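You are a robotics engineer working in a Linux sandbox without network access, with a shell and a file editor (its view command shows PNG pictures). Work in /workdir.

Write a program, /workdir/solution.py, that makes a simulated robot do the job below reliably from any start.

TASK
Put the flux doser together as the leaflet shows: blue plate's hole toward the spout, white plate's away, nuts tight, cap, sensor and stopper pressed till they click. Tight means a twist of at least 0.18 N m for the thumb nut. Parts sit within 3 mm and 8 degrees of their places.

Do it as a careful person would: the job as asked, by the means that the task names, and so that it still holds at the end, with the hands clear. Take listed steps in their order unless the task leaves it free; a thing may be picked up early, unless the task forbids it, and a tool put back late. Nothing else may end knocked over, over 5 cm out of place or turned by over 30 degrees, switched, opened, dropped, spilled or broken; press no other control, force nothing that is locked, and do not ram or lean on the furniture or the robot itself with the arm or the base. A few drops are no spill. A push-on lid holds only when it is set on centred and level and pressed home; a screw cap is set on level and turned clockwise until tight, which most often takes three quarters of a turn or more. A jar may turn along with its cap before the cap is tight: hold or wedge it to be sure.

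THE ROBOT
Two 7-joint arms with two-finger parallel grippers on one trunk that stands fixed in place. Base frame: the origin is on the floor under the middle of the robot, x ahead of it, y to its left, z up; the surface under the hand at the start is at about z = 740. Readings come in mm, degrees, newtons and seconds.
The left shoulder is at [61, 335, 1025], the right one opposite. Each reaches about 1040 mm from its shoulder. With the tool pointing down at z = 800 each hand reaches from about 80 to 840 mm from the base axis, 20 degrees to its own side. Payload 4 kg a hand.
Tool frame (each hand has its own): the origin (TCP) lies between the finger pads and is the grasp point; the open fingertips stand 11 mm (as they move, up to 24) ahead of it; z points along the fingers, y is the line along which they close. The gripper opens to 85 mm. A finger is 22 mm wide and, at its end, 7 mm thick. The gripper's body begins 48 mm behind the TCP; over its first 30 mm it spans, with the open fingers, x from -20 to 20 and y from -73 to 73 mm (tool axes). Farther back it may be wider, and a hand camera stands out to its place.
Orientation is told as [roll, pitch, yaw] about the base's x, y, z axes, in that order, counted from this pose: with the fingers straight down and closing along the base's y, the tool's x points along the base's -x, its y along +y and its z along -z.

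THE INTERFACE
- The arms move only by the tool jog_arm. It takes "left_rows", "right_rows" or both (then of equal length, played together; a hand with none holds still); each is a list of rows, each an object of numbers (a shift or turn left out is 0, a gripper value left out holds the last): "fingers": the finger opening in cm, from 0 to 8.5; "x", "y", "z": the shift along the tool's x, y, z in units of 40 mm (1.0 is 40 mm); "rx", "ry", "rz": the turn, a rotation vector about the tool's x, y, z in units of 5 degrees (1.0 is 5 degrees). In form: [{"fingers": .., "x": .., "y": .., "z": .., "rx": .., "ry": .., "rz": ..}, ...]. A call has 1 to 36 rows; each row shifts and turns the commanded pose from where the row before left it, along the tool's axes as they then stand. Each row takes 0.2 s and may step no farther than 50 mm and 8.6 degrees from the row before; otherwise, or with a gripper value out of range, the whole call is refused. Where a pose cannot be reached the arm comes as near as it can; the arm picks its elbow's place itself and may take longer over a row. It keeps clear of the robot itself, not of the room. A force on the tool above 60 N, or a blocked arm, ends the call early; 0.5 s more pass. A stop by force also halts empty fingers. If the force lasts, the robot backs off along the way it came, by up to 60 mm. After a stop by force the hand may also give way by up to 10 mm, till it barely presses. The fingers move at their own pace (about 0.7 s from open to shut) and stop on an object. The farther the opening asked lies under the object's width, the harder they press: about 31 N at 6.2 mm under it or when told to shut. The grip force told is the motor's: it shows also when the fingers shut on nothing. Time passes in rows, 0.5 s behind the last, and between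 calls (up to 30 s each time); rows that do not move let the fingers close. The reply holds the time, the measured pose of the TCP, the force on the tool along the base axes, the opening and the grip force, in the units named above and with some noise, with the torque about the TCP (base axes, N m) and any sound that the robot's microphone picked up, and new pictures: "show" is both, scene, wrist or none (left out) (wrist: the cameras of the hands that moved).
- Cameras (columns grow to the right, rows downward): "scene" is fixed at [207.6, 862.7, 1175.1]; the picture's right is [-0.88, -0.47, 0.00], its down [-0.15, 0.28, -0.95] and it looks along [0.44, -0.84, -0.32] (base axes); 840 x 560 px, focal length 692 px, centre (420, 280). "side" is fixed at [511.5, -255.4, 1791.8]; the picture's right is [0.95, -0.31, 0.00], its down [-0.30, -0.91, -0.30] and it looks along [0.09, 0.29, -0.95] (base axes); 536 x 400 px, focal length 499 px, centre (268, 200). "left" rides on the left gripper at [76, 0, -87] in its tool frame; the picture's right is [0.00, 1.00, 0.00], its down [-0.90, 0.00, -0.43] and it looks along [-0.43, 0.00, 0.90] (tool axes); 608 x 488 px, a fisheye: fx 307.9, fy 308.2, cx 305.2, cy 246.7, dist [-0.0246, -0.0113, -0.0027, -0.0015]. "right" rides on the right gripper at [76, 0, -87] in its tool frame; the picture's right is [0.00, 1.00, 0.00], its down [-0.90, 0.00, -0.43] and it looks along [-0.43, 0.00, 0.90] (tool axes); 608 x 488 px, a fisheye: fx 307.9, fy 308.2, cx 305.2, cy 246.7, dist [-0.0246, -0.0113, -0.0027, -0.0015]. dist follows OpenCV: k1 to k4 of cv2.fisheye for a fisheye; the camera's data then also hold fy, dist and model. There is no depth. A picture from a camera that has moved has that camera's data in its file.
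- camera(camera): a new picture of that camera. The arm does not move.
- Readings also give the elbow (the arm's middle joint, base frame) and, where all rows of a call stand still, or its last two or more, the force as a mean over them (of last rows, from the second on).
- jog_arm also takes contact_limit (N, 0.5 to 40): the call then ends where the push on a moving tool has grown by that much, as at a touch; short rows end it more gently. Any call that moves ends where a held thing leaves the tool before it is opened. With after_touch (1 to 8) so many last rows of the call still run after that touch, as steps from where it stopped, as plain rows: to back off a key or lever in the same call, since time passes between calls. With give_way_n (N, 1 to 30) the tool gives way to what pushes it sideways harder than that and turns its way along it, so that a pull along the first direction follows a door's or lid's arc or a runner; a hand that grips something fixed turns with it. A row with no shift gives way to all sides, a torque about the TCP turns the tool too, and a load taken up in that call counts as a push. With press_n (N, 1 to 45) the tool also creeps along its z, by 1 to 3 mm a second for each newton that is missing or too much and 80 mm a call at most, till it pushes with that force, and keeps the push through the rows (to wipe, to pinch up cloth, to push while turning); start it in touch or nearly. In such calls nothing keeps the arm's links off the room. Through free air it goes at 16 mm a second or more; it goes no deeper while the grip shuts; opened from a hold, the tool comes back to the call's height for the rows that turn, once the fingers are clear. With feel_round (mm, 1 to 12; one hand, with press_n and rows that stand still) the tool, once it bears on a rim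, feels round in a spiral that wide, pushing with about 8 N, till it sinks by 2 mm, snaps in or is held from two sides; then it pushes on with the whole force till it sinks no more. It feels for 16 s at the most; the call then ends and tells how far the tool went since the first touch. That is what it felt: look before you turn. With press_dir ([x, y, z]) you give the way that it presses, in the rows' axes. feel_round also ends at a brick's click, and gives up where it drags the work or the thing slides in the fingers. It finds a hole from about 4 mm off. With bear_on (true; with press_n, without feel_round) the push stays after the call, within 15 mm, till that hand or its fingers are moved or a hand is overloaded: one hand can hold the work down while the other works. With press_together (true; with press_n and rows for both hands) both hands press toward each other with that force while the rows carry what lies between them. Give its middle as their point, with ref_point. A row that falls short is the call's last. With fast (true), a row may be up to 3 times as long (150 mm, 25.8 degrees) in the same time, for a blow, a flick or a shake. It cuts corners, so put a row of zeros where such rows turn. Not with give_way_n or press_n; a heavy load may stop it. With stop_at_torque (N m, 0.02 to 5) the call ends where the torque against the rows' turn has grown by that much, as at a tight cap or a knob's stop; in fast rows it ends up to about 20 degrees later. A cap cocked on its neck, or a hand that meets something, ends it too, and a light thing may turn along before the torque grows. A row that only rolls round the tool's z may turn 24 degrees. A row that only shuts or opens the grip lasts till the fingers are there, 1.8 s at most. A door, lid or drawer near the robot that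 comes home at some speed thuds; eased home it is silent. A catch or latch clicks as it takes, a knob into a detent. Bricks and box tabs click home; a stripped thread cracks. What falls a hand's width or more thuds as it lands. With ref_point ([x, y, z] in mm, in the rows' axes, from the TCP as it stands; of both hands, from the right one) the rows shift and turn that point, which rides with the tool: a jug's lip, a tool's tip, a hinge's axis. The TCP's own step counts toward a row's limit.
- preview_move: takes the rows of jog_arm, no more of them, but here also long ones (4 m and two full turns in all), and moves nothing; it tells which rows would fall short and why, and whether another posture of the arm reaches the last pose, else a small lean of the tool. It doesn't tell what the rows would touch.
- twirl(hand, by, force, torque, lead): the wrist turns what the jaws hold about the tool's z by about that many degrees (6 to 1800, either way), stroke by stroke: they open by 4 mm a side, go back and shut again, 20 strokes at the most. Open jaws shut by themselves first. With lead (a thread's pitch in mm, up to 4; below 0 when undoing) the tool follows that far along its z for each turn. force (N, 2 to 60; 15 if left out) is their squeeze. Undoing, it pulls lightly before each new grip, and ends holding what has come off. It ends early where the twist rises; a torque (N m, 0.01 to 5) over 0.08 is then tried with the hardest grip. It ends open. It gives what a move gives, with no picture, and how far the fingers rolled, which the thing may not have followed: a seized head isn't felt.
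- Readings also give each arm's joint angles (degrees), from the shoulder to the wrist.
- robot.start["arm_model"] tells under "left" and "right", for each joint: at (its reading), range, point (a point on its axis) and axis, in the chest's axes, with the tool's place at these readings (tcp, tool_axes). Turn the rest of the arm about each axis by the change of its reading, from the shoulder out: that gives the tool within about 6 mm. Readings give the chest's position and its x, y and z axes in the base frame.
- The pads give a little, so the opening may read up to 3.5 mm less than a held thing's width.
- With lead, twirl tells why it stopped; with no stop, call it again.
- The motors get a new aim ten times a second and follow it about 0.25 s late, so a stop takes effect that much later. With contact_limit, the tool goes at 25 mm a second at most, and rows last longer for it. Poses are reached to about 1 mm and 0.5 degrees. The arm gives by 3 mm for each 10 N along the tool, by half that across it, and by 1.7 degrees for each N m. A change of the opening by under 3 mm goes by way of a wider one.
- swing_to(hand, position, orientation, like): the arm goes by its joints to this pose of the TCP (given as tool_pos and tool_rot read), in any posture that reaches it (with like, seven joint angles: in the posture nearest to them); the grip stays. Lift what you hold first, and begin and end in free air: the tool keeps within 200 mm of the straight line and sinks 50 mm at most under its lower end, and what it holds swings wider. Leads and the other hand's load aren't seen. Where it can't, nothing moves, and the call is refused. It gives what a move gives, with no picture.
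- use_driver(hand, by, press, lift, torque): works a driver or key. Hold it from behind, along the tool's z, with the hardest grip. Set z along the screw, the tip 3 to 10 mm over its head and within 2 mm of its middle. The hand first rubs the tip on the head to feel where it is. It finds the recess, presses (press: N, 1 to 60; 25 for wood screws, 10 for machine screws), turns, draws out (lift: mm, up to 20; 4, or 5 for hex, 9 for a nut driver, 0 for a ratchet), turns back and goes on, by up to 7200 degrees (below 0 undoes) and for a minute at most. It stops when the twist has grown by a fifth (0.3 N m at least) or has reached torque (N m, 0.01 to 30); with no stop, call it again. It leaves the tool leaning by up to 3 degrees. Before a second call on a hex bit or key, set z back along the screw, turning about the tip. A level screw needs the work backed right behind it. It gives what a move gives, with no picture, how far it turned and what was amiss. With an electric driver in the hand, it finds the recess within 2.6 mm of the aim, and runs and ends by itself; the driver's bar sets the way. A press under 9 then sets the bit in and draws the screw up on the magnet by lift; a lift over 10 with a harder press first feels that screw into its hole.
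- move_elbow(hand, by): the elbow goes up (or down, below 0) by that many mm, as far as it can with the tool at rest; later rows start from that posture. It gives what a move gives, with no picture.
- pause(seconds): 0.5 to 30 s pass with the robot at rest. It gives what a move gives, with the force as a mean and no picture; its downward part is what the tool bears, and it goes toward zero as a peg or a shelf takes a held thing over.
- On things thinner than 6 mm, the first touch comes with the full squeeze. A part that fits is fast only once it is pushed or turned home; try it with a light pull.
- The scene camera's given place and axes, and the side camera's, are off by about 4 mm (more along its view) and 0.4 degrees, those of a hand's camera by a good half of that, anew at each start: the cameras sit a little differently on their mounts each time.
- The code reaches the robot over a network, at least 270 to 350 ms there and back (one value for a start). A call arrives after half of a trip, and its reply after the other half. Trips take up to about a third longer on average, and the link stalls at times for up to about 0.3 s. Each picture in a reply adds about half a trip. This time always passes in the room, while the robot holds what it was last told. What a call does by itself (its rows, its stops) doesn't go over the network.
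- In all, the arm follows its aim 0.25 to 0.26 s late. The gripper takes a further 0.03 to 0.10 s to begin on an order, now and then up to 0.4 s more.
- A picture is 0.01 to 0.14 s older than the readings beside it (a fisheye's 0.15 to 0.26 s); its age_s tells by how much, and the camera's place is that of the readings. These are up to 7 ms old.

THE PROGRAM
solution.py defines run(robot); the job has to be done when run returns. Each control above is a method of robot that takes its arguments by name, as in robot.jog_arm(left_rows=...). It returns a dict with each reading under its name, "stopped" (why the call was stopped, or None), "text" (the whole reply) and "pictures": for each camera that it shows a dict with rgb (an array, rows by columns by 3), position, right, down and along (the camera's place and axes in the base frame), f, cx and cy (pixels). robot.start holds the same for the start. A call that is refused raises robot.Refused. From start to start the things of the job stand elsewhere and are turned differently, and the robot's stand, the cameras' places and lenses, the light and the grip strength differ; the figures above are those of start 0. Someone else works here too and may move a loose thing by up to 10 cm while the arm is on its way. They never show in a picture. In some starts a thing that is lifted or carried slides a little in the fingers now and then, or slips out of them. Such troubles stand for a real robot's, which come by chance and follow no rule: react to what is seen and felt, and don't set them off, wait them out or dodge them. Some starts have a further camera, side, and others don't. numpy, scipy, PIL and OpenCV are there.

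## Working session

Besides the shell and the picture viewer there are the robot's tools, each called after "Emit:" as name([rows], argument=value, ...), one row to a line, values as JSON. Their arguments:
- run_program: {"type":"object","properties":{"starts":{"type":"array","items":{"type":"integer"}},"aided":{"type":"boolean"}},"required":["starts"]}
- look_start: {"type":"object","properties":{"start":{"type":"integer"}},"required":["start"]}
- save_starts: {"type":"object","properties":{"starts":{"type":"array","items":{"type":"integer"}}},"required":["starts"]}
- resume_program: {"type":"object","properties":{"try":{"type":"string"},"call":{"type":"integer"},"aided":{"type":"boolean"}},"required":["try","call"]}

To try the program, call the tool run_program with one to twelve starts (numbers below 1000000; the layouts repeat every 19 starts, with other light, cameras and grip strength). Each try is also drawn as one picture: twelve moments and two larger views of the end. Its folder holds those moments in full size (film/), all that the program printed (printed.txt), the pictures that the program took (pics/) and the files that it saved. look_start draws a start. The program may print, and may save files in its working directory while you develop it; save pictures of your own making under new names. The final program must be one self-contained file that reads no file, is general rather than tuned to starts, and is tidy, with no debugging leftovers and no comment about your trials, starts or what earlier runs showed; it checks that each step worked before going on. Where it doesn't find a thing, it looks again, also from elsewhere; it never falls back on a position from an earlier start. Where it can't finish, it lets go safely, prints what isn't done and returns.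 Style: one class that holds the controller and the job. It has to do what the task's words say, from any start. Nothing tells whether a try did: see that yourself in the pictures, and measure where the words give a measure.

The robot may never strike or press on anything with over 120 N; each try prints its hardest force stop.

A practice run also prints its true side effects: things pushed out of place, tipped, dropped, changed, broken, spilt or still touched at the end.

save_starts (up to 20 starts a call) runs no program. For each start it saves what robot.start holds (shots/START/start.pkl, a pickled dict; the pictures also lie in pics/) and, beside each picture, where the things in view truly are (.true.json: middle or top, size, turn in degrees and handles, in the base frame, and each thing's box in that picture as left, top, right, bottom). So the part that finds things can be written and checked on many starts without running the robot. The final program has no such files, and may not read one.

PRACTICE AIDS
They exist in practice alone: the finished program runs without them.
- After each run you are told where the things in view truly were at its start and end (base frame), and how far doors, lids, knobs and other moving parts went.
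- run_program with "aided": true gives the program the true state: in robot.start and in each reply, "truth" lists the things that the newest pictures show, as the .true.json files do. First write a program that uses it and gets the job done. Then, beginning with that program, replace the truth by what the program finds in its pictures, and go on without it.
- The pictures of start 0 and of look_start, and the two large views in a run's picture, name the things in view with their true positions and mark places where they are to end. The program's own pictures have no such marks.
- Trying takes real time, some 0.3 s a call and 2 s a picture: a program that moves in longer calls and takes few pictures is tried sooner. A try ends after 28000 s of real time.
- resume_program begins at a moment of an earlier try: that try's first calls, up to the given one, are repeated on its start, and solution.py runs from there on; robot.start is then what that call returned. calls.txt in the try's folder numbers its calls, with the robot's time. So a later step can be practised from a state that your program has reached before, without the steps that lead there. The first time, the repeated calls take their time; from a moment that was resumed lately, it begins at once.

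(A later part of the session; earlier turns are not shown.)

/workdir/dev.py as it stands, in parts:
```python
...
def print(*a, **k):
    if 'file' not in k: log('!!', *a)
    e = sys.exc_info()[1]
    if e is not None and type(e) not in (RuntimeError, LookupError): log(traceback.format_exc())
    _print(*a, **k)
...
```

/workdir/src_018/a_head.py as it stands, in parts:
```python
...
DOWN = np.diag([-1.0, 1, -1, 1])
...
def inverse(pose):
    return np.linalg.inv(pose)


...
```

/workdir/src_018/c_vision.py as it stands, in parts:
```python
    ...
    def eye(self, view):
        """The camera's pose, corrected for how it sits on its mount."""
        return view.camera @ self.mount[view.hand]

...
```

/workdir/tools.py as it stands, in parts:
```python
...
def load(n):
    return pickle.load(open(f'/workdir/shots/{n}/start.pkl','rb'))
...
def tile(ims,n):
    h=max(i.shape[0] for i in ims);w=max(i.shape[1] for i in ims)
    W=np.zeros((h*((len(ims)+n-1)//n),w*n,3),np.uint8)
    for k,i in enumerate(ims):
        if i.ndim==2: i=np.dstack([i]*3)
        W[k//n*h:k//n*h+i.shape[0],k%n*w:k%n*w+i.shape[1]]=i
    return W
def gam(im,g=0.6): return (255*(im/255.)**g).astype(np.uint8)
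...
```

Emit:
run_program(starts=[113,114,115,116,117,118,119,120,121,122,123,124], aided=false)

```text
start 113: the program ran to its end; ended at 794 s after 246 calls; force stops 0; side effects: none; picture: runs/019_start113/film.png
truly, at the start (base frame, mm): doser drive middle [563.0, 95.0, 829.0], turned -90.0 degrees; outlet plate middle [537.0, 298.0, 745.0], turned -156.0 degrees; pocket wheel middle [627.0, 422.0, 746.0], turned -167.0 degrees; wheel housing middle [483.0, 403.0, 746.0], turned -8.0 degrees; inlet plate middle [669.0, 273.0, 748.0], turned -74.0 degrees; stirrer middle [682.0, 172.0, 748.0], turned -12.0 degrees; barrel middle [635.0, -214.0, 767.0], turned -141.0 degrees; bottle holder middle [402.0, 90.0, 747.0], turned 147.0 degrees; shaft cap middle [830.0, 342.0, 747.0], turned -86.0 degrees; thumb nut middle [545.0, -141.0, 748.0], turned 67.0 degrees; thumb nut middle [613.0, -47.0, 748.0], turned -161.0 degrees; level sensor middle [675.0, 46.0, 769.0], turned -122.0 degrees; dust stopper middle [744.0, 88.0, 755.0], turned 1.0 degrees; parts block middle [733.0, -65.0, 749.0], turned -90.0 degrees
truly, at the end (base frame, mm): doser drive middle [563.0, 95.0, 829.0], turned -90.0 degrees; outlet plate middle [563.0, 96.0, 807.0], turned -90.0 degrees; pocket wheel middle [563.0, 96.0, 818.0], turned -180.0 degrees; wheel housing middle [563.0, 96.0, 818.0], turned -90.0 degrees; inlet plate middle [563.0, 95.0, 832.0], turned -89.0 degrees; stirrer middle [563.0, 95.0, 842.0], turned 0.0 degrees; barrel middle [563.0, 95.0, 862.0], turned -95.0 degrees; bottle holder middle [578.0, 95.0, 896.0], turned -90.0 degrees; shaft cap middle [563.0, 95.0, 858.0], turned -146.0 degrees; thumb nut middle [563.0, 140.0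, 911.0], turned 7.0 degrees; thumb nut middle [563.0, 50.0, 911.0], turned -156.0 degrees; level sensor middle [605.0, 96.0, 920.0], turned -151.0 degrees; dust stopper middle [563.0, 95.0, 908.0], turned -43.0 degrees; mask middle [533.0, 520.0, 748.0], turned -90.0 degrees; mask middle [523.0, 605.0, 748.0], turned -90.0 degrees; mask middle [623.0, 515.0, 748.0], turned -90.0 degrees
Trouble: the fingers missed the housing.
The flux doser is assembled.

start 114: the program ran to its end; ended at 958 s after 272 calls; force stops 0; side effects: none; picture: runs/019_start114/film.png
truly, at the start (base frame, mm): doser drive middle [619.0, -35.0, 829.0], turned 101.0 degrees; outlet plate middle [800.0, 396.0, 745.0], turned -27.0 degrees; pocket wheel middle [588.0, 371.0, 746.0], turned -35.0 degrees; wheel housing middle [649.0, 125.0, 746.0], turned 158.0 degrees; inlet plate middle [670.0, 268.0, 748.0], turned -138.0 degrees; stirrer middle [552.0, 291.0, 748.0], turned 84.0 degrees; barrel middle [832.0, -194.0, 767.0], turned -150.0 degrees; bottle holder middle [352.0, -153.0, 747.0], turned 80.0 degrees; shaft cap middle [512.0, 368.0, 747.0], turned 17.0 degrees; thumb nut middle [557.0, 148.0, 748.0], turned -83.0 degrees; thumb nut middle [626.0, -285.0, 748.0], turned -135.0 degrees; level sensor middle [458.0, -66.0, 769.0], turned 21.0 degrees; dust stopper middle [600.0, -174.0, 755.0], turned 46.0 degrees
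truly, at the end (base frame, mm): doser drive middle [619.0, -35.0, 829.0], turned 101.0 degrees; outlet plate middle [619.0, -35.0, 807.0], turned 101.0 degrees; pocket wheel middle [619.0, -36.0, 818.0], turned -79.0 degrees; wheel housing middle [619.0, -35.0, 818.0], turned -79.0 degrees; inlet plate middle [619.0, -35.0, 832.0], turned 101.0 degrees; stirrer middle [619.0, -36.0, 842.0], turned 11.0 degrees; barrel middle [620.0, -35.0, 862.0], turned -94.0 degrees; bottle holder middle [604.0, -38.0, 896.0], turned 102.0 degrees; shaft cap middle [619.0, -35.0, 858.0], turned -20.0 degrees; thumb nut middle [627.0, -79.0, 911.0], turned 176.0 degrees; thumb nut middle [610.0, 9.0, 911.0], turned -120.0 degrees; level sensor middle [578.0, -43.0, 920.0], turned 31.0 degrees; dust stopper middle [619.0, -35.0, 908.0], turned 102.0 degrees; mask middle [533.0, 520.0, 748.0], turned -90.0 degrees; mask middle [523.0, 605.0, 748.0], turned -90.0 degrees; mask middle [623.0, 515.0, 748.0], turned -90.0 degrees
Trouble: the stirrer slipped out of the fingers.
The flux doser is assembled.

start 115: the program ran to its end; ended at 920 s after 277 calls; force stops 0; side effects: none; picture: runs/019_start115/film.png
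truly, at the start (base frame, mm): doser drive middle [491.0, -133.0, 829.0], turned 59.0 degrees; outlet plate middle [404.0, 67.0, 745.0], turned 73.0 degrees; pocket wheel middle [490.0, 108.0, 746.0], turned 119.0 degrees; wheel housing middle [831.0, 229.0, 746.0], turned -60.0 degrees; inlet plate middle [701.0, 110.0, 748.0], turned -94.0 degrees; stirrer middle [541.0, 41.0, 748.0], turned -85.0 degrees; barrel middle [429.0, -436.0, 767.0], turned -17.0 degrees; bottle holder middle [695.0, -415.0, 747.0], turned -143.0 degrees; shaft cap middle [676.0, 214.0, 747.0], turned -99.0 degrees; thumb nut middle [633.0, -208.0, 748.0], turned 72.0 degrees; thumb nut middle [347.0, -253.0, 748.0], turned 59.0 degrees; level sensor middle [349.0, -329.0, 769.0], turned 59.0 degrees; dust stopper middle [592.0, 7.0, 755.0], turned -88.0 degrees; parts block middle [733.0, -265.0, 749.0], turned -90.0 degrees
truly, at the end (base frame, mm): doser drive middle [491.0, -133.0, 829.0], turned 59.0 degrees; outlet plate middle [492.0, -134.0, 807.0], turned 59.0 degrees; pocket wheel middle [491.0, -134.0, 818.0], turned 58.0 degrees; wheel housing middle [492.0, -134.0, 818.0], turned -121.0 degrees; inlet plate middle [492.0, -133.0, 832.0], turned 59.0 degrees; stirrer middle [492.0, -133.0, 842.0], turned -121.0 degrees; barrel middle [492.0, -133.0, 862.0], turned 27.0 degrees; bottle holder middle [479.0, -126.0, 896.0], turned 59.0 degrees; shaft cap middle [491.0, -133.0, 858.0], turned -174.0 degrees; thumb nut middle [514.0, -95.0, 911.0], turned 84.0 degrees; thumb nut middle [468.0, -172.0, 911.0], turned -30.0 degrees; level sensor middle [456.0, -112.0, 920.0], turned 74.0 degrees; dust stopper middle [492.0, -134.0, 908.0], turned -89.0 degrees; mask middle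 [523.0, 405.0, 748.0], turned -90.0 degrees; mask middle [533.0, 320.0, 748.0], turned -90.0 degrees; mask middle [613.0, 400.0, 748.0], turned -90.0 degrees
Trouble: the fingers missed the wheel.
Trouble: the white plate slipped out of the fingers.
The flux doser is assembled.

start 116: the program ran to its end; ended at 735 s after 230 calls; force stops 0; side effects: none; picture: runs/019_start116/film.png
truly, at the start (base frame, mm): doser drive middle [570.0, 103.0, 829.0], turned -89.0 degrees; outlet plate middle [425.0, 59.0, 745.0], turned -9.0 degrees; pocket wheel middle [651.0, 350.0, 746.0], turned -18.0 degrees; wheel housing middle [613.0, -64.0, 746.0], turned 21.0 degrees; inlet plate middle [382.0, 165.0, 748.0], turned -165.0 degrees; stirrer middle [519.0, 283.0, 748.0], turned 112.0 degrees; barrel middle [496.0, -74.0, 767.0], turned 98.0 degrees; bottle holder middle [589.0, -229.0, 747.0], turned -103.0 degrees; shaft cap middle [405.0, 277.0, 747.0], turned -43.0 degrees; thumb nut middle [396.0, -222.0, 748.0], turned -87.0 degrees; thumb nut middle [436.0, -150.0, 748.0], turned -8.0 degrees; level sensor middle [393.0, -118.0, 769.0], turned 152.0 degrees; dust stopper middle [681.0, 143.0, 755.0], turned -41.0 degrees
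truly, at the end (base frame, mm): doser drive middle [570.0, 103.0, 829.0], turned -89.0 degrees; outlet plate middle [569.0, 104.0, 807.0], turned -89.0 degrees; pocket wheel middle [570.0, 103.0, 818.0], turned -89.0 degrees; wheel housing middle [570.0, 103.0, 818.0], turned -88.0 degrees; inlet plate middle [570.0, 104.0, 832.0], turned -89.0 degrees; stirrer middle [570.0, 103.0, 842.0], turned 91.0 degrees; barrel middle [571.0, 104.0, 862.0], turned 85.0 degrees; bottle holder middle [585.0, 104.0, 896.0], turned -89.0 degrees; shaft cap middle [570.0, 103.0, 858.0], turned -86.0 degrees; thumb nut middle [571.0, 58.0, 911.0], turned -29.0 degrees; thumb nut middle [569.0, 148.0, 911.0], turned -66.0 degrees; level sensor middle [611.0, 104.0, 920.0], turned -176.0 degrees; dust stopper middle [569.0, 104.0, 908.0], turned -85.0 degrees; mask middle [533.0, 520.0, 748.0], turned -90.0 degrees; mask middle [523.0, 605.0, 748.0], turned -90.0 degrees; mask middle [623.0, 515.0, 748.0], turned -90.0 degrees
The flux doser is assembled.

start 117: the program ran to its end; ended at 805 s after 238 calls; force stops 0; side effects: none; picture: runs/019_start117/film.png
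truly, at the start (base frame, mm): doser drive middle [613.0, 17.0, 829.0], turned -19.0 degrees; outlet plate middle [387.0, 114.0, 745.0], turned -168.0 degrees; pocket wheel middle [704.0, 370.0, 746.0], turned 129.0 degrees; wheel housing middle [693.0, 184.0, 746.0], turned -107.0 degrees; inlet plate middle [836.0, 305.0, 748.0], turned 69.0 degrees; stirrer middle [606.0, 211.0, 748.0], turned 35.0 degrees; barrel middle [448.0, -7.0, 767.0], turned 105.0 degrees; bottle holder middle [714.0, -355.0, 747.0], turned -109.0 degrees; shaft cap middle [750.0, -24.0, 747.0], turned 59.0 degrees; thumb nut middle [357.0, -177.0, 748.0], turned 159.0 degrees; thumb nut middle [577.0, -155.0, 748.0], turned -140.0 degrees; level sensor middle [530.0, -335.0, 769.0], turned 169.0 degrees; dust stopper middle [580.0, -101.0, 755.0], turned 132.0 degrees; mask middle [533.0, 420.0, 748.0], turned -90.0 degrees
truly, at the end (base frame, mm): doser drive middle [613.0, 17.0, 829.0], turned -19.0 degrees; outlet plate middle [613.0, 17.0, 807.0], turned -19.0 degrees; pocket wheel middle [614.0, 16.0, 818.0], turned 71.0 degrees; wheel housing middle [613.0, 16.0, 818.0], turned 160.0 degrees; inlet plate middle [613.0, 16.0, 832.0], turned -20.0 degrees; stirrer middle [613.0, 17.0, 842.0], turned -19.0 degrees; barrel middle [612.0, 16.0, 862.0], turned 115.0 degrees; bottle holder middle [619.0, 31.0, 896.0], turned -20.0 degrees; shaft cap middle [613.0, 17.0, 858.0], turned 40.0 degrees; thumb nut middle [656.0, 2.0, 911.0], turned -178.0 degrees; thumb nut middle [571.0, 32.0, 911.0], turned 137.0 degrees; level sensor middle [628.0, 56.0, 920.0], turned -150.0 degrees; dust stopper middle [614.0, 16.0, 908.0], turned 143.0 degrees; mask middle [533.0, 420.0, 748.0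], turned -90.0 degrees; mask middle [523.0, 505.0, 748.0], turned -90.0 degrees; mask middle [623.0, 415.0, 748.0], turned -90.0 degrees
The flux doser is assembled.

start 118: the program ran to its end; ended at 783 s after 244 calls; force stops 0; side effects: none; picture: runs/019_start118/film.png
truly, at the start (base frame, mm): doser drive middle [438.0, 36.0, 829.0], turned -11.0 degrees; outlet plate middle [524.0, -98.0, 745.0], turned -15.0 degrees; pocket wheel middle [709.0, -74.0, 746.0], turned -179.0 degrees; wheel housing middle [645.0, 218.0, 746.0], turned -2.0 degrees; inlet plate middle [679.0, 67.0, 748.0], turned 101.0 degrees; stirrer middle [621.0, -80.0, 748.0], turned 5.0 degrees; barrel middle [409.0, -311.0, 767.0], turned -160.0 degrees; bottle holder middle [653.0, -396.0, 747.0], turned -158.0 degrees; shaft cap middle [456.0, 188.0, 747.0], turned 133.0 degrees; thumb nut middle [685.0, -142.0, 748.0], turned 88.0 degrees; thumb nut middle [598.0, -234.0, 748.0], turned -134.0 degrees; level sensor middle [741.0, -137.0, 769.0], turned -108.0 degrees; dust stopper middle [538.0, -225.0, 755.0], turned -136.0 degrees; parts block middle [733.0, -265.0, 749.0], turned -90.0 degrees; mask middle [533.0, 320.0, 748.0], turned -90.0 degrees
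truly, at the end (base frame, mm): doser drive middle [438.0, 36.0, 829.0], turned -10.0 degrees; outlet plate middle [438.0, 35.0, 807.0], turned -11.0 degrees; pocket wheel middle [438.0, 35.0, 818.0], turned -101.0 degrees; wheel housing middle [438.0, 36.0, 818.0], turned -10.0 degrees; inlet plate middle [437.0, 36.0, 832.0], turned -10.0 degrees; stirrer middle [438.0, 36.0, 842.0], turned -11.0 degrees; barrel middle [437.0, 36.0, 862.0], turned -141.0 degrees; bottle holder middle [440.0, 51.0, 896.0], turned -11.0 degrees; shaft cap middle [438.0, 36.0, 858.0], turned 108.0 degrees; thumb nut middle [482.0, 28.0, 911.0], turned 121.0 degrees; thumb nut middle [393.0, 44.0, 911.0], turned 175.0 degrees; level sensor middle [445.0, 77.0, 920.0], turned -89.0 degrees; dust stopper middle [437.0, 35.0, 908.0], turned -132.0 degrees; mask middle [523.0, 405.0, 748.0], turned -90.0 degrees; mask middle [533.0, 320.0, 748.0], turned -90.0 degrees; mask middle [613.0, 400.0, 748.0], turned -90.0 degrees
Trouble: the fingers missed the blue plate.
The flux doser is assembled.

start 119: the program ran to its end; ended at 1004 s after 281 calls; force stops 0; side effects: none; picture: runs/019_start119/film.png
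truly, at the start (base frame, mm): doser drive middle [552.0, 27.0, 829.0], turned -159.0 degrees; outlet plate middle [375.0, 158.0, 745.0], turned -62.0 degrees; pocket wheel middle [629.0, 367.0, 746.0], turned -97.0 degrees; wheel housing middle [649.0, 267.0, 746.0], turned -48.0 degrees; inlet plate middle [813.0, 328.0, 748.0], turned 175.0 degrees; stirrer middle [411.0, 282.0, 748.0], turned 34.0 degrees; barrel middle [604.0, -261.0, 767.0], turned -123.0 degrees; bottle holder middle [734.0, -251.0, 747.0], turned -29.0 degrees; shaft cap middle [747.0, 218.0, 747.0], turned 47.0 degrees; thumb nut middle [455.0, -113.0, 748.0], turned 2.0 degrees; thumb nut middle [535.0, -305.0, 748.0], turned -76.0 degrees; level sensor middle [707.0, -28.0, 769.0], turned 37.0 degrees; dust stopper middle [739.0, 18.0, 755.0], turned -18.0 degrees
truly, at the end (base frame, mm): doser drive middle [552.0, 27.0, 829.0], turned -159.0 degrees; outlet plate middle [552.0, 26.0, 807.0], turned -160.0 degrees; pocket wheel middle [552.0, 27.0, 818.0], turned -69.0 degrees; wheel housing middle [552.0, 27.0, 818.0], turned 21.0 degrees; inlet plate middle [552.0, 27.0, 832.0], turned -159.0 degrees; stirrer middle [552.0, 26.0, 842.0], turned 21.0 degrees; barrel middle [552.0, 27.0, 862.0], turned -102.0 degrees; bottle holder middle [558.0, 13.0, 896.0], turned -159.0 degrees; shaft cap middle [552.0, 27.0, 858.0], turned 54.0 degrees; thumb nut middle [510.0, 11.0, 911.0], turned -19.0 degrees; thumb nut middle [594.0, 43.0, 911.0], turned -121.0 degrees; level sensor middle [567.0, -12.0, 920.0], turned 72.0 degrees; dust stopper middle [552.0, 27.0, 908.0], turned -12.0 degrees; mask middle [583.0, 470.0, 748.0], turned -90.0 degrees; mask middle [573.0, 555.0, 748.0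], turned -90.0 degrees; mask middle [673.0, 465.0, 748.0], turned -90.0 degrees
Trouble: the housing slipped out of the fingers.
Trouble: the white plate slipped out of the fingers.
Trouble: the fingers missed the holder.
The flux doser is assembled.

start 120: the program ran to its end; ended at 883 s after 261 calls; force stops 0; side effects: none; picture: runs/019_start120/film.png
truly, at the start (base frame, mm): doser drive middle [603.0, -68.0, 829.0], turned -90.0 degrees; outlet plate middle [618.0, 139.0, 745.0], turned 89.0 degrees; pocket wheel middle [387.0, 32.0, 746.0], turned -72.0 degrees; wheel housing middle [711.0, 100.0, 746.0], turned -66.0 degrees; inlet plate middle [467.0, 278.0, 748.0], turned 82.0 degrees; stirrer middle [751.0, 283.0, 748.0], turned 159.0 degrees; barrel middle [479.0, -108.0, 767.0], turned 63.0 degrees; bottle holder middle [765.0, -386.0, 747.0], turned 124.0 degrees; shaft cap middle [853.0, 256.0, 747.0], turned 36.0 degrees; thumb nut middle [755.0, -73.0, 748.0], turned -46.0 degrees; thumb nut middle [562.0, -199.0, 748.0], turned -66.0 degrees; level sensor middle [699.0, -134.0, 769.0], turned 119.0 degrees; dust stopper middle [722.0, -249.0, 755.0], turned -63.0 degrees
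truly, at the end (base frame, mm): doser drive middle [604.0, -66.0, 829.0], turned -88.0 degrees; outlet plate middle [604.0, -66.0, 807.0], turned -88.0 degrees; pocket wheel middle [604.0, -66.0, 818.0], turned -88.0 degrees; wheel housing middle [605.0, -66.0, 818.0], turned -88.0 degrees; inlet plate middle [604.0, -66.0, 832.0], turned -88.0 degrees; stirrer middle [604.0, -66.0, 842.0], turned 92.0 degrees; barrel middle [604.0, -66.0, 862.0], turned 95.0 degrees; bottle holder middle [620.0, -65.0, 896.0], turned -88.0 degrees; shaft cap middle [604.0, -66.0, 858.0], turned 51.0 degrees; thumb nut middle [606.0, -111.0, 911.0], turned -46.0 degrees; thumb nut middle [603.0, -21.0, 911.0], turned -130.0 degrees; level sensor middle [646.0, -64.0, 920.0], turned -178.0 degrees; dust stopper middle [604.0, -66.0, 908.0], turned -16.0 degrees; mask middle [573.0, 455.0, 748.0], turned -90.0 degrees; mask middle [583.0, 370.0, 748.0], turned -90.0 degrees; mask middle [663.0, 450.0, 748.0], turned -90.0 degrees
Trouble: something is in the way at the sensor.
The flux doser is assembled.

start 121: the program ran to its end; ended at 1030 s after 244 calls; force stops 0; side effects: none; picture: runs/019_start121/film.png
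truly, at the start (base frame, mm): doser drive middle [548.0, 30.0, 829.0], turned 22.0 degrees; outlet plate middle [490.0, 359.0, 745.0], turned -153.0 degrees; pocket wheel middle [446.0, 214.0, 746.0], turned 155.0 degrees; wheel housing middle [682.0, 246.0, 746.0], turned -98.0 degrees; inlet plate middle [764.0, 243.0, 748.0], turned -84.0 degrees; stirrer middle [778.0, 376.0, 748.0], turned 10.0 degrees; barrel middle [605.0, -296.0, 767.0], turned -135.0 degrees; bottle holder middle [515.0, -191.0, 747.0], turned -7.0 degrees; shaft cap middle [596.0, 228.0, 747.0], turned 36.0 degrees; thumb nut middle [638.0, -142.0, 748.0], turned -64.0 degrees; thumb nut middle [481.0, -334.0, 748.0], turned -169.0 degrees; level sensor middle [695.0, -4.0, 769.0], turned 112.0 degrees; dust stopper middle [738.0, -289.0, 755.0], turned -152.0 degrees
truly, at the end (base frame, mm): doser drive middle [548.0, 30.0, 829.0], turned 22.0 degrees; outlet plate middle [548.0, 30.0, 807.0], turned 22.0 degrees; pocket wheel middle [549.0, 31.0, 818.0], turned 112.0 degrees; wheel housing middle [548.0, 30.0, 818.0], turned 22.0 degrees; inlet plate middle [548.0, 30.0, 832.0], turned 22.0 degrees; stirrer middle [548.0, 31.0, 842.0], turned 22.0 degrees; barrel middle [548.0, 30.0, 862.0], turned -98.0 degrees; bottle holder middle [543.0, 44.0, 896.0], turned 22.0 degrees; shaft cap middle [548.0, 30.0, 858.0], turned 45.0 degrees; thumb nut middle [506.0, 13.0, 911.0], turned -128.0 degrees; thumb nut middle [590.0, 47.0, 911.0], turned -146.0 degrees; level sensor middle [533.0, 69.0, 920.0], turned 149.0 degrees; dust stopper middle [549.0, 30.0, 908.0], turned -115.0 degrees; mask middle [583.0, 470.0, 748.0], turned -90.0 degrees; mask middle [573.0, 555.0, 748.0],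 turned -90.0 degrees; mask middle [673.0, 465.0, 748.0], turned -90.0 degrees
Trouble: the holder slipped out of the fingers.
The flux doser is assembled.

start 122: the program ran to its end; ended at 850 s after 257 calls; force stops 0; side effects: none; picture: runs/019_start122/film.png
truly, at the start (base frame, mm): doser drive middle [536.0, 64.0, 829.0], turned 125.0 degrees; outlet plate middle [555.0, 221.0, 745.0], turned -2.0 degrees; pocket wheel middle [567.0, 351.0, 746.0], turned 24.0 degrees; wheel housing middle [663.0, 239.0, 746.0], turned -85.0 degrees; inlet plate middle [766.0, 140.0, 748.0], turned -90.0 degrees; stirrer middle [386.0, 305.0, 748.0], turned -176.0 degrees; barrel middle [487.0, -143.0, 767.0], turned -81.0 degrees; bottle holder middle [641.0, -108.0, 747.0], turned 175.0 degrees; shaft cap middle [851.0, 312.0, 747.0], turned -82.0 degrees; thumb nut middle [744.0, 29.0, 748.0], turned 142.0 degrees; thumb nut middle [603.0, -311.0, 748.0], turned -156.0 degrees; level sensor middle [693.0, 112.0, 769.0], turned 163.0 degrees; dust stopper middle [681.0, -23.0, 755.0], turned -179.0 degrees
truly, at the end (base frame, mm): doser drive middle [536.0, 64.0, 829.0], turned 125.0 degrees; outlet plate middle [536.0, 63.0, 807.0], turned 125.0 degrees; pocket wheel middle [536.0, 63.0, 818.0], turned 35.0 degrees; wheel housing middle [537.0, 63.0, 818.0], turned -55.0 degrees; inlet plate middle [536.0, 63.0, 832.0], turned 124.0 degrees; stirrer middle [536.0, 63.0, 842.0], turned -146.0 degrees; barrel middle [537.0, 63.0, 862.0], turned -62.0 degrees; bottle holder middle [523.0, 55.0, 896.0], turned 125.0 degrees; shaft cap middle [536.0, 64.0, 858.0], turned -105.0 degrees; thumb nut middle [562.0, 27.0, 911.0],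 turned 54.0 degrees; thumb nut middle [511.0, 101.0, 911.0], turned -131.0 degrees; level sensor middle [501.0, 40.0, 920.0], turned 167.0 degrees; dust stopper middle [536.0, 64.0, 908.0], turned -114.0 degrees; mask middle [583.0, 470.0, 748.0], turned -90.0 degrees; mask middle [573.0, 555.0, 748.0], turned -90.0 degrees; mask middle [673.0, 465.0, 748.0], turned -90.0 degrees
Trouble: the fingers missed the white plate.
The flux doser is assembled.

start 123: the program ran to its end; ended at 901 s after 260 calls; force stops 0; side effects: none; picture: runs/019_start123/film.png
truly, at the start (base frame, mm): doser drive middle [645.0, -96.0, 829.0], turned -148.0 degrees; outlet plate middle [447.0, 71.0, 745.0], turned -123.0 degrees; pocket wheel middle [777.0, 304.0, 746.0], turned -71.0 degrees; wheel housing middle [623.0, 133.0, 746.0], turned -82.0 degrees; inlet plate middle [715.0, 71.0, 748.0], turned -89.0 degrees; stirrer middle [717.0, 216.0, 748.0], turned 176.0 degrees; barrel middle [403.0, -419.0, 767.0], turned 8.0 degrees; bottle holder middle [385.0, -177.0, 747.0], turned 172.0 degrees; shaft cap middle [652.0, 241.0, 747.0], turned -159.0 degrees; thumb nut middle [827.0, -333.0, 748.0], turned 170.0 degrees; thumb nut middle [653.0, -310.0, 748.0], turned -5.0 degrees; level sensor middle [570.0, -339.0, 769.0], turned -35.0 degrees; dust stopper middle [549.0, -266.0, 755.0], turned 130.0 degrees
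truly, at the end (base frame, mm): doser drive middle [645.0, -96.0, 829.0], turned -148.0 degrees; outlet plate middle [645.0, -96.0, 807.0], turned -148.0 degrees; pocket wheel middle [646.0, -95.0, 818.0], turned -58.0 degrees; wheel housing middle [645.0, -96.0, 818.0], turned 33.0 degrees; inlet plate middle [645.0, -95.0, 832.0], turned -147.0 degrees; stirrer middle [645.0, -96.0, 842.0], turned 122.0 degrees; barrel middle [645.0, -95.0, 862.0], turned 45.0 degrees; bottle holder middle [654.0, -108.0, 896.0], turned -148.0 degrees; shaft cap middle [645.0, -96.0, 858.0], turned -128.0 degrees; thumb nut middle [607.0, -120.0, 911.0], turned 167.0 degrees; thumb nut middle [683.0, -71.0, 911.0], turned -75.0 degrees; level sensor middle [668.0, -130.0, 920.0], turned -47.0 degrees; dust stopper middle [646.0, -95.0, 908.0], turned 132.0 degrees; mask middle [523.0, 405.0, 748.0], turned -90.0 degrees; mask middle [533.0, 320.0, 748.0], turned -90.0 degrees; mask middle [613.0, 400.0, 748.0], turned -90.0 degrees
The flux doser is assembled.

start 124: the program ran to its end; ended at 2164 s after 538 calls; force stops 0; side effects: none; picture: runs/019_start124/film.png
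truly, at the start (base frame, mm): doser drive middle [577.0, -102.0, 829.0], turned -87.0 degrees; outlet plate middle [452.0, 70.0, 745.0], turned 173.0 degrees; pocket wheel middle [468.0, 162.0, 746.0], turned 138.0 degrees; wheel housing middle [749.0, 241.0, 746.0], turned -16.0 degrees; inlet plate middle [632.0, 124.0, 748.0], turned 47.0 degrees; stirrer middle [721.0, -10.0, 748.0], turned 22.0 degrees; barrel middle [400.0, -319.0, 767.0], turned 2.0 degrees; bottle holder middle [585.0, -341.0, 747.0], turned -29.0 degrees; shaft cap middle [665.0, -204.0, 747.0], turned -174.0 degrees; thumb nut middle [452.0, -214.0, 748.0], turned 160.0 degrees; thumb nut middle [775.0, -356.0, 748.0], turned 117.0 degrees; level sensor middle [597.0, -226.0, 769.0], turned -39.0 degrees; dust stopper middle [690.0, -138.0, 755.0], turned -135.0 degrees; mask middle [533.0, 320.0, 748.0], turned -90.0 degrees; parts block middle [733.0, -265.0, 749.0], turned -90.0 degrees; mask middle [623.0, 315.0, 748.0], turned -90.0 degrees
truly, at the end (base frame, mm): doser drive middle [577.0, -102.0, 829.0], turned -87.0 degrees; outlet plate middle [577.0, -101.0, 807.0], turned -88.0 degrees; pocket wheel middle [577.0, -102.0, 818.0], turned 93.0 degrees; wheel housing middle [577.0, -102.0, 818.0], turned 94.0 degrees; inlet plate middle [577.0, -102.0, 832.0], turned -87.0 degrees; stirrer middle [577.0, -102.0, 842.0], turned 5.0 degrees; barrel middle [578.0, -103.0, 862.0], turned 65.0 degrees; bottle holder middle [592.0, -101.0, 896.0], turned -87.0 degrees; shaft cap middle [577.0, -102.0, 858.0], turned -126.0 degrees; thumb nut middle [574.0, -57.0, 911.0], turned 87.0 degrees; thumb nut middle [579.0, -147.0, 911.0], turned 153.0 degrees; level sensor middle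 [597.0, -226.0, 769.0], turned -39.0 degrees; dust stopper middle [666.0, -131.0, 755.0], turned -129.0 degrees; mask middle [523.0, 405.0, 748.0], turned -90.0 degrees; mask middle [533.0, 320.0, 748.0], turned -90.0 degrees; mask middle [613.0, 400.0, 748.0], turned -90.0 degrees
Trouble: the fingers missed the blue plate.
Trouble: the stirrer slipped out of the fingers.
Trouble: the stopper slipped out of the fingers.
Trouble: something is in the way at the stopper.
Trouble: something is in the way at the stopper.
Trouble: something is in the way at the stopper.
Trouble: something is in the way at the stopper.
Trouble: something is in the way at the stopper.
Trouble: something is in the way at the stopper.
Trouble: something is in the way at the stopper.
Trouble: something is in the way at the stopper.
Trouble: something is in the way at the stopper.
Trouble: something is in the way at the stopper.
Trouble: something is in the way at the stopper.
Trouble: something is in the way at the stopper.
Trouble: something is in the way at the stopper.
Trouble: something is in the way at the stopper.
Not done: mounting the stopper, mounting the sensor.
```

```bash
cd /workdir && cp solution.py solution_019.py && ls runs/019_start124 runs/019_start124/film | head -40 && ls runs/019_start124/pics | wc -l && wc -l runs/019_start124/calls.txt && sed -n 275,330p runs/019_start124/calls.txt | cut -c1-260
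```

```text
runs/019_start124:
calls.txt
film
film.png
pics
printed.txt
solution.py

runs/019_start124/film:
00_0s.png
01_38s.png
02_99s.png
03_207s.png
04_300s.png
05_465s.png
06_651s.png
07_908s.png
08_1237s.png
09_1569s.png
10_1835s.png
11_2164s.png
376
538 runs/019_start124/calls.txt
275 1005.8 s camera
276 1010.1 s jog_arm
277 1010.4 s camera
278 1014.7 s jog_arm
279 1015.0 s camera
280 1019.5 s jog_arm
281 1019.8 s camera
282 1027.3 s jog_arm
283 1027.6 s camera
284 1034.3 s jog_arm
285 1034.6 s camera
286 1071.8 s jog_arm
287 1076.8 s jog_arm
288 1077.2 s camera
289 1078.7 s jog_arm
290 1080.6 s jog_arm
291 1083.6 s jog_arm
292 1084.0 s camera
293 1088.8 s jog_arm
294 1089.1 s camera
295 1093.3 s jog_arm
296 1093.7 s camera
297 1098.1 s jog_arm
298 1098.4 s camera
299 1102.6 s jog_arm
300 1102.9 s camera
301 1109.7 s jog_arm
302 1110.0 s camera
303 1116.7 s jog_arm
304 1117.0 s camera
305 1154.8 s jog_arm
306 1159.8 s jog_arm
307 1160.2 s camera
308 1161.9 s jog_arm
309 1163.8 s jog_arm
310 1167.4 s jog_arm
311 1167.7 s camera
312 1170.5 s jog_arm
313 1170.9 s camera
314 1175.1 s jog_arm
315 1175.4 s camera
316 1179.9 s jog_arm
317 1180.3 s camera
318 1184.5 s jog_arm
319 1184.8 s camera
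320 1193.1 s jog_arm
321 1193.4 s camera
322 1200.2 s jog_arm
323 1200.5 s camera
324 1237.1 s jog_arm
325 1242.1 s jog_arm
326 1242.4 s camera
327 1244.2 s jog_arm
328 1246.0 s jog_arm
329 1249.1 s jog_arm
330 1249.4 s camera
```

View /workdir/runs/019_start124/film.png

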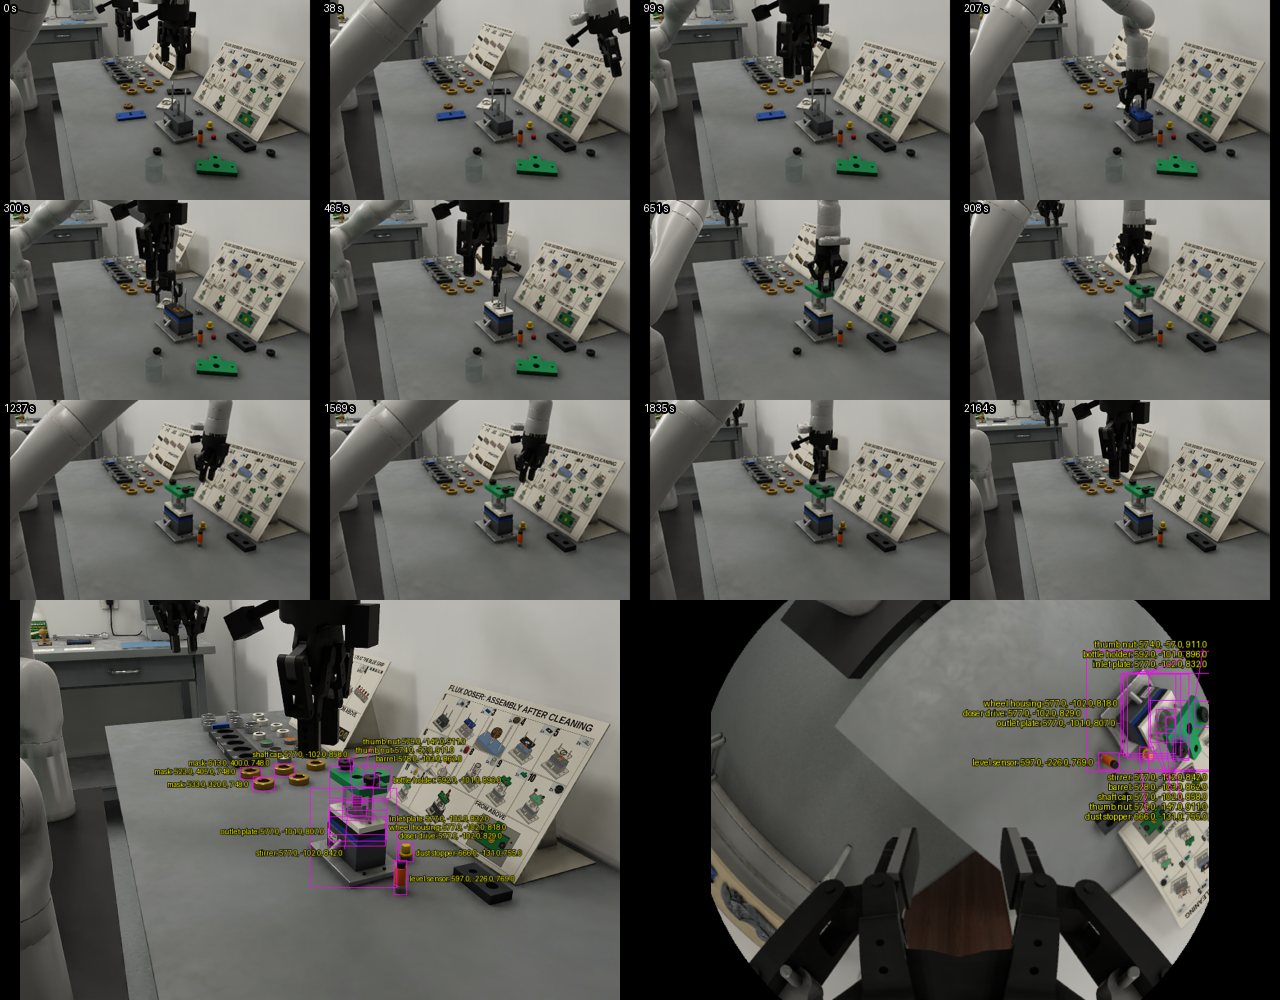

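```bash
cd /workdir && ls runs/019_start124/pics | grep png | sed -n 70,110p | tr '\n' ' '; echo; f=$(ls runs/019_start124/pics/*.json | sed -n 95p); echo $f; cat $f | head -c 900; echo; cat runs/019_start124/printed.txt | head -5; sed -n 255,276p runs/019_start124/calls.txt; cat off.py | head -60; cat t43.py
```

```text
282_right.png 287_right.png 293_right.png 298_right.png 304_right.png 309_right.png 312_right.png 318_right.png 320_right.png 323_right.png 325_right.png 327_right.png 329_right.png 331_right.png 335_right.png 339_right.png 341_right.png 343_right.png 345_right.png 347_right.png 349_right.png 351_right.png 355_right.png 359_right.png 361_right.png 363_right.png 365_right.png 367_right.png 369_right.png 371_right.png 375_right.png 379_right.png 381_right.png 383_right.png 385_right.png 387_right.png 389_right.png 391_right.png 395_right.png 399_right.png 401_right.png 
runs/019_start124/pics/363_right.json
{"position": [585.4, -54.9, 1042.1], "right": [0.9837, -0.1794, 0.0007], "down": [-0.1621, -0.8878, 0.4305], "along": [-0.0765, -0.4237, -0.9025], "f": 307.9, "cx": 305.2, "cy": 246.7, "fy": 308.2, "dist": [-0.0246, -0.0113, -0.0027, -0.0015], "model": "fisheye", "age_s": 0.158}
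Trouble: the fingers missed the blue plate.
Trouble: the stirrer slipped out of the fingers.
Trouble: the stopper slipped out of the fingers.
Trouble: something is in the way at the stopper.
Trouble: something is in the way at the stopper.
255 907.9 s camera
256 910.8 s jog_arm
257 949.0 s twirl
258 951.4 s jog_arm
259 955.5 s jog_arm
260 955.8 s camera
261 958.6 s jog_arm
262 970.2 s twirl
263 972.2 s jog_arm
264 972.5 s camera
265 981.1 s jog_arm
266 986.3 s jog_arm
267 986.6 s camera
268 990.3 s jog_arm
269 991.7 s jog_arm
270 995.1 s jog_arm
271 997.0 s jog_arm
272 1001.2 s jog_arm
273 1001.6 s camera
274 1005.5 s jog_arm
275 1005.8 s camera
276 1010.1 s jog_arm
from tools import *
import time
def build(parts='abcdefg'):
    return ''.join(open(f).read() for f in sorted(glob.glob('/workdir/src/*.py')) if f.split('/')[-1][0] in parts)
exec(build())
R0=np.diag([-1.,1,-1])
def toolpose(p,r):
    T=np.eye(4);T[:3,:3]=Rotation.from_euler('xyz',r,degrees=True).as_matrix()@R0;T[:3,3]=p;return T
class Stub:
    def __init__(s,n=0): s.start=load(n%19)
NAMES={'doser drive':'drive','outlet plate':'blue plate','pocket wheel':'wheel','wheel housing':'housing','inlet plate':'white plate','stirrer':'stirrer','shaft cap':'cap','barrel':'barrel','bottle holder':'holder','thumb nut':'first nut','dust stopper':'stopper','level sensor':'sensor'}
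def tpose(t):
    T=pose_of((*t['centre'][:2],740),(0,0,t['yaw']))
    return T@pose_of((0,-15.5,0)) if t['name']=='bottle holder' else T
def setup(n):
    A=Assembler(Stub(n)); shots,T=data(n)
    V=[(tag,A.view_of(h,pic,toolpose(p,r),85)) for tag,h,pic,p,r in shots]
    for h in SIDES: A.grey[h]=np.median([A.table_colour(v) for t,v in V if v.hand==h],0)
    P={}
    for t in T:
        if t['name'] in NAMES:
            l=P.setdefault(NAMES[t['name']],[])
            if all(length(q[:2,3]-tpose(t)[:2,3])>5 for q in l): l.append(tpose(t))
    return A,V,P
def overlay(A,v,solids,pose,zoom=4,size=None,g=.7,step=None):
    eye=A.eye(v)[:3,3]
    L,D=A.outline(solids,carry(inverse(pose),eye),step or 2.*length(eye-pose[:3,3])/308); P=carry(pose,L); k=A.in_sight(v,P); px=A.project(v,P)
    c=(px.min(0)+px.max(0))/2
    size=size or 400
    if zoom is None: zoom=size/((px.max(0)-px.min(0)).max()+20)
    M=np.array([[zoom,0,size/2-zoom*c[0]],[0,zoom,size/2-zoom*c[1]]])
    im=gam(cv2.warpAffine(v.image,M,(size,size),flags=cv2.INTER_CUBIC),g).copy()
    for p,kk in zip(px,k):
        q=(M@np.r_[p,1]); cv2.circle(im,(int(q[0]*16+8),int(q[1]*16+8)),12,(255,0,255) if kk else (0,255,255),-1,cv2.LINE_AA,4)
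    return im
def calibrated(n):
    A,V,P=setup(n)
    for h in ('left','right'):
        vs=[v for t,v in V if v.hand==h and (t=='drive' or length(v.camera[:2,3]-P['drive'][0][:2,3])<260)]
        if vs: A.fit(PARTS['drive'].solids,vs,P['drive'][0],(5,5,.5,0,0,3),(8,6,4,2.5,1.5),calibrate=True)
    return A,V,P
def vload(run,n):
    d=glob.glob(f'/workdir/runs/{run:03d}_*')[0] if isinstance(run,int) else run
    v,mount,grey,drive,built,held,loose=pickle.load(open(f'{d}/v{n:03d}.pkl','rb'))
    A=Assembler(Stub(0));A.mount,A.grey,A.drive,A.built,A.loose=mount,grey,drive,built,loose
    A.held=held and Held(*(held+(None,None))[:6])
    return A,View(*v)
from off import *
import sys,os
d=glob.glob('runs/%03d_start%s'%(int(sys.argv[1]),sys.argv[2]))[0]; ims=[]
for n in map(int,sys.argv[3:]):
    A,v=vload(d,n); im=gam(v.image,.7).copy(); cv2.putText(im,str(n),(5,25),0,.8,(255,0,0),2); ims.append(im)
cv2.imwrite('o.png',tile(ims,3)[...,::-1])
```

```bash
cd /workdir && ls runs/019_start124/pics | grep png | sed -n 60,95p | tr '\n' ' '; cat > t44.py <<'E'
from off import *
import sys,json
d=sys.argv[1]; ims=[]
for n in sys.argv[2:]:
    f=glob.glob(f'{d}/pics/{int(n):03d}_*.png')[0]; im=gam(cv2.imread(f)[...,::-1],.7).copy(); cv2.putText(im,n,(5,25),0,.8,(255,0,0),2); ims.append(im)
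    j=json.load(open(f[:-3]+'json')); cam=np.eye(4); cam[:3,:3]=np.column_stack([j[k] for k in('right','down','along')]); cam[:3,3]=j['position']
    C=np.eye(4); C[:3,:3]=np.column_stack([(0,1,0),(-.9026,0,-.4305),(-.4305,0,.9026)]); C[:3,3]=(76,0,-87)
    T=cam@inverse(C); print(n,T[:3,3].round(1),Rotation.from_matrix((T@DOWN)[:3,:3]).as_euler('xyz',degrees=True).round(1))
cv2.imwrite('o.png',tile(ims,3)[...,::-1])
E
python3 t44.py runs/019_start124 318 320 335 339 355 359
```

```text
206_right.png 210_right.png 212_right.png 216_right.png 220_right.png 224_right.png 228_right.png 250_right.png 256_right.png 260_right.png 282_right.png 287_right.png 293_right.png 298_right.png 304_right.png 309_right.png 312_right.png 318_right.png 320_right.png 323_right.png 325_right.png 327_right.png 329_right.png 331_right.png 335_right.png 339_right.png 341_right.png 343_right.png 345_right.png 347_right.png 349_right.png 351_right.png 355_right.png 359_right.png 361_right.png 363_right.png 318 [ 576.  -101.3  963.7] [  0.1   0.2 -65.5]
320 [ 578.1 -101.9  954.6] [  0.1   0.2 -15.7]
335 [ 666.3 -133.5  846.6] [ -0.1   7.8 -75.1]
339 [ 576.9 -100.1  964.3] [  0.3   0.3 -95.7]
355 [ 666.3 -134.5  846. ] [ -0.    8.1 -75.4]
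359 [ 577.  -100.4  964.5] [ -0.2  -0.2 -35.3]
```

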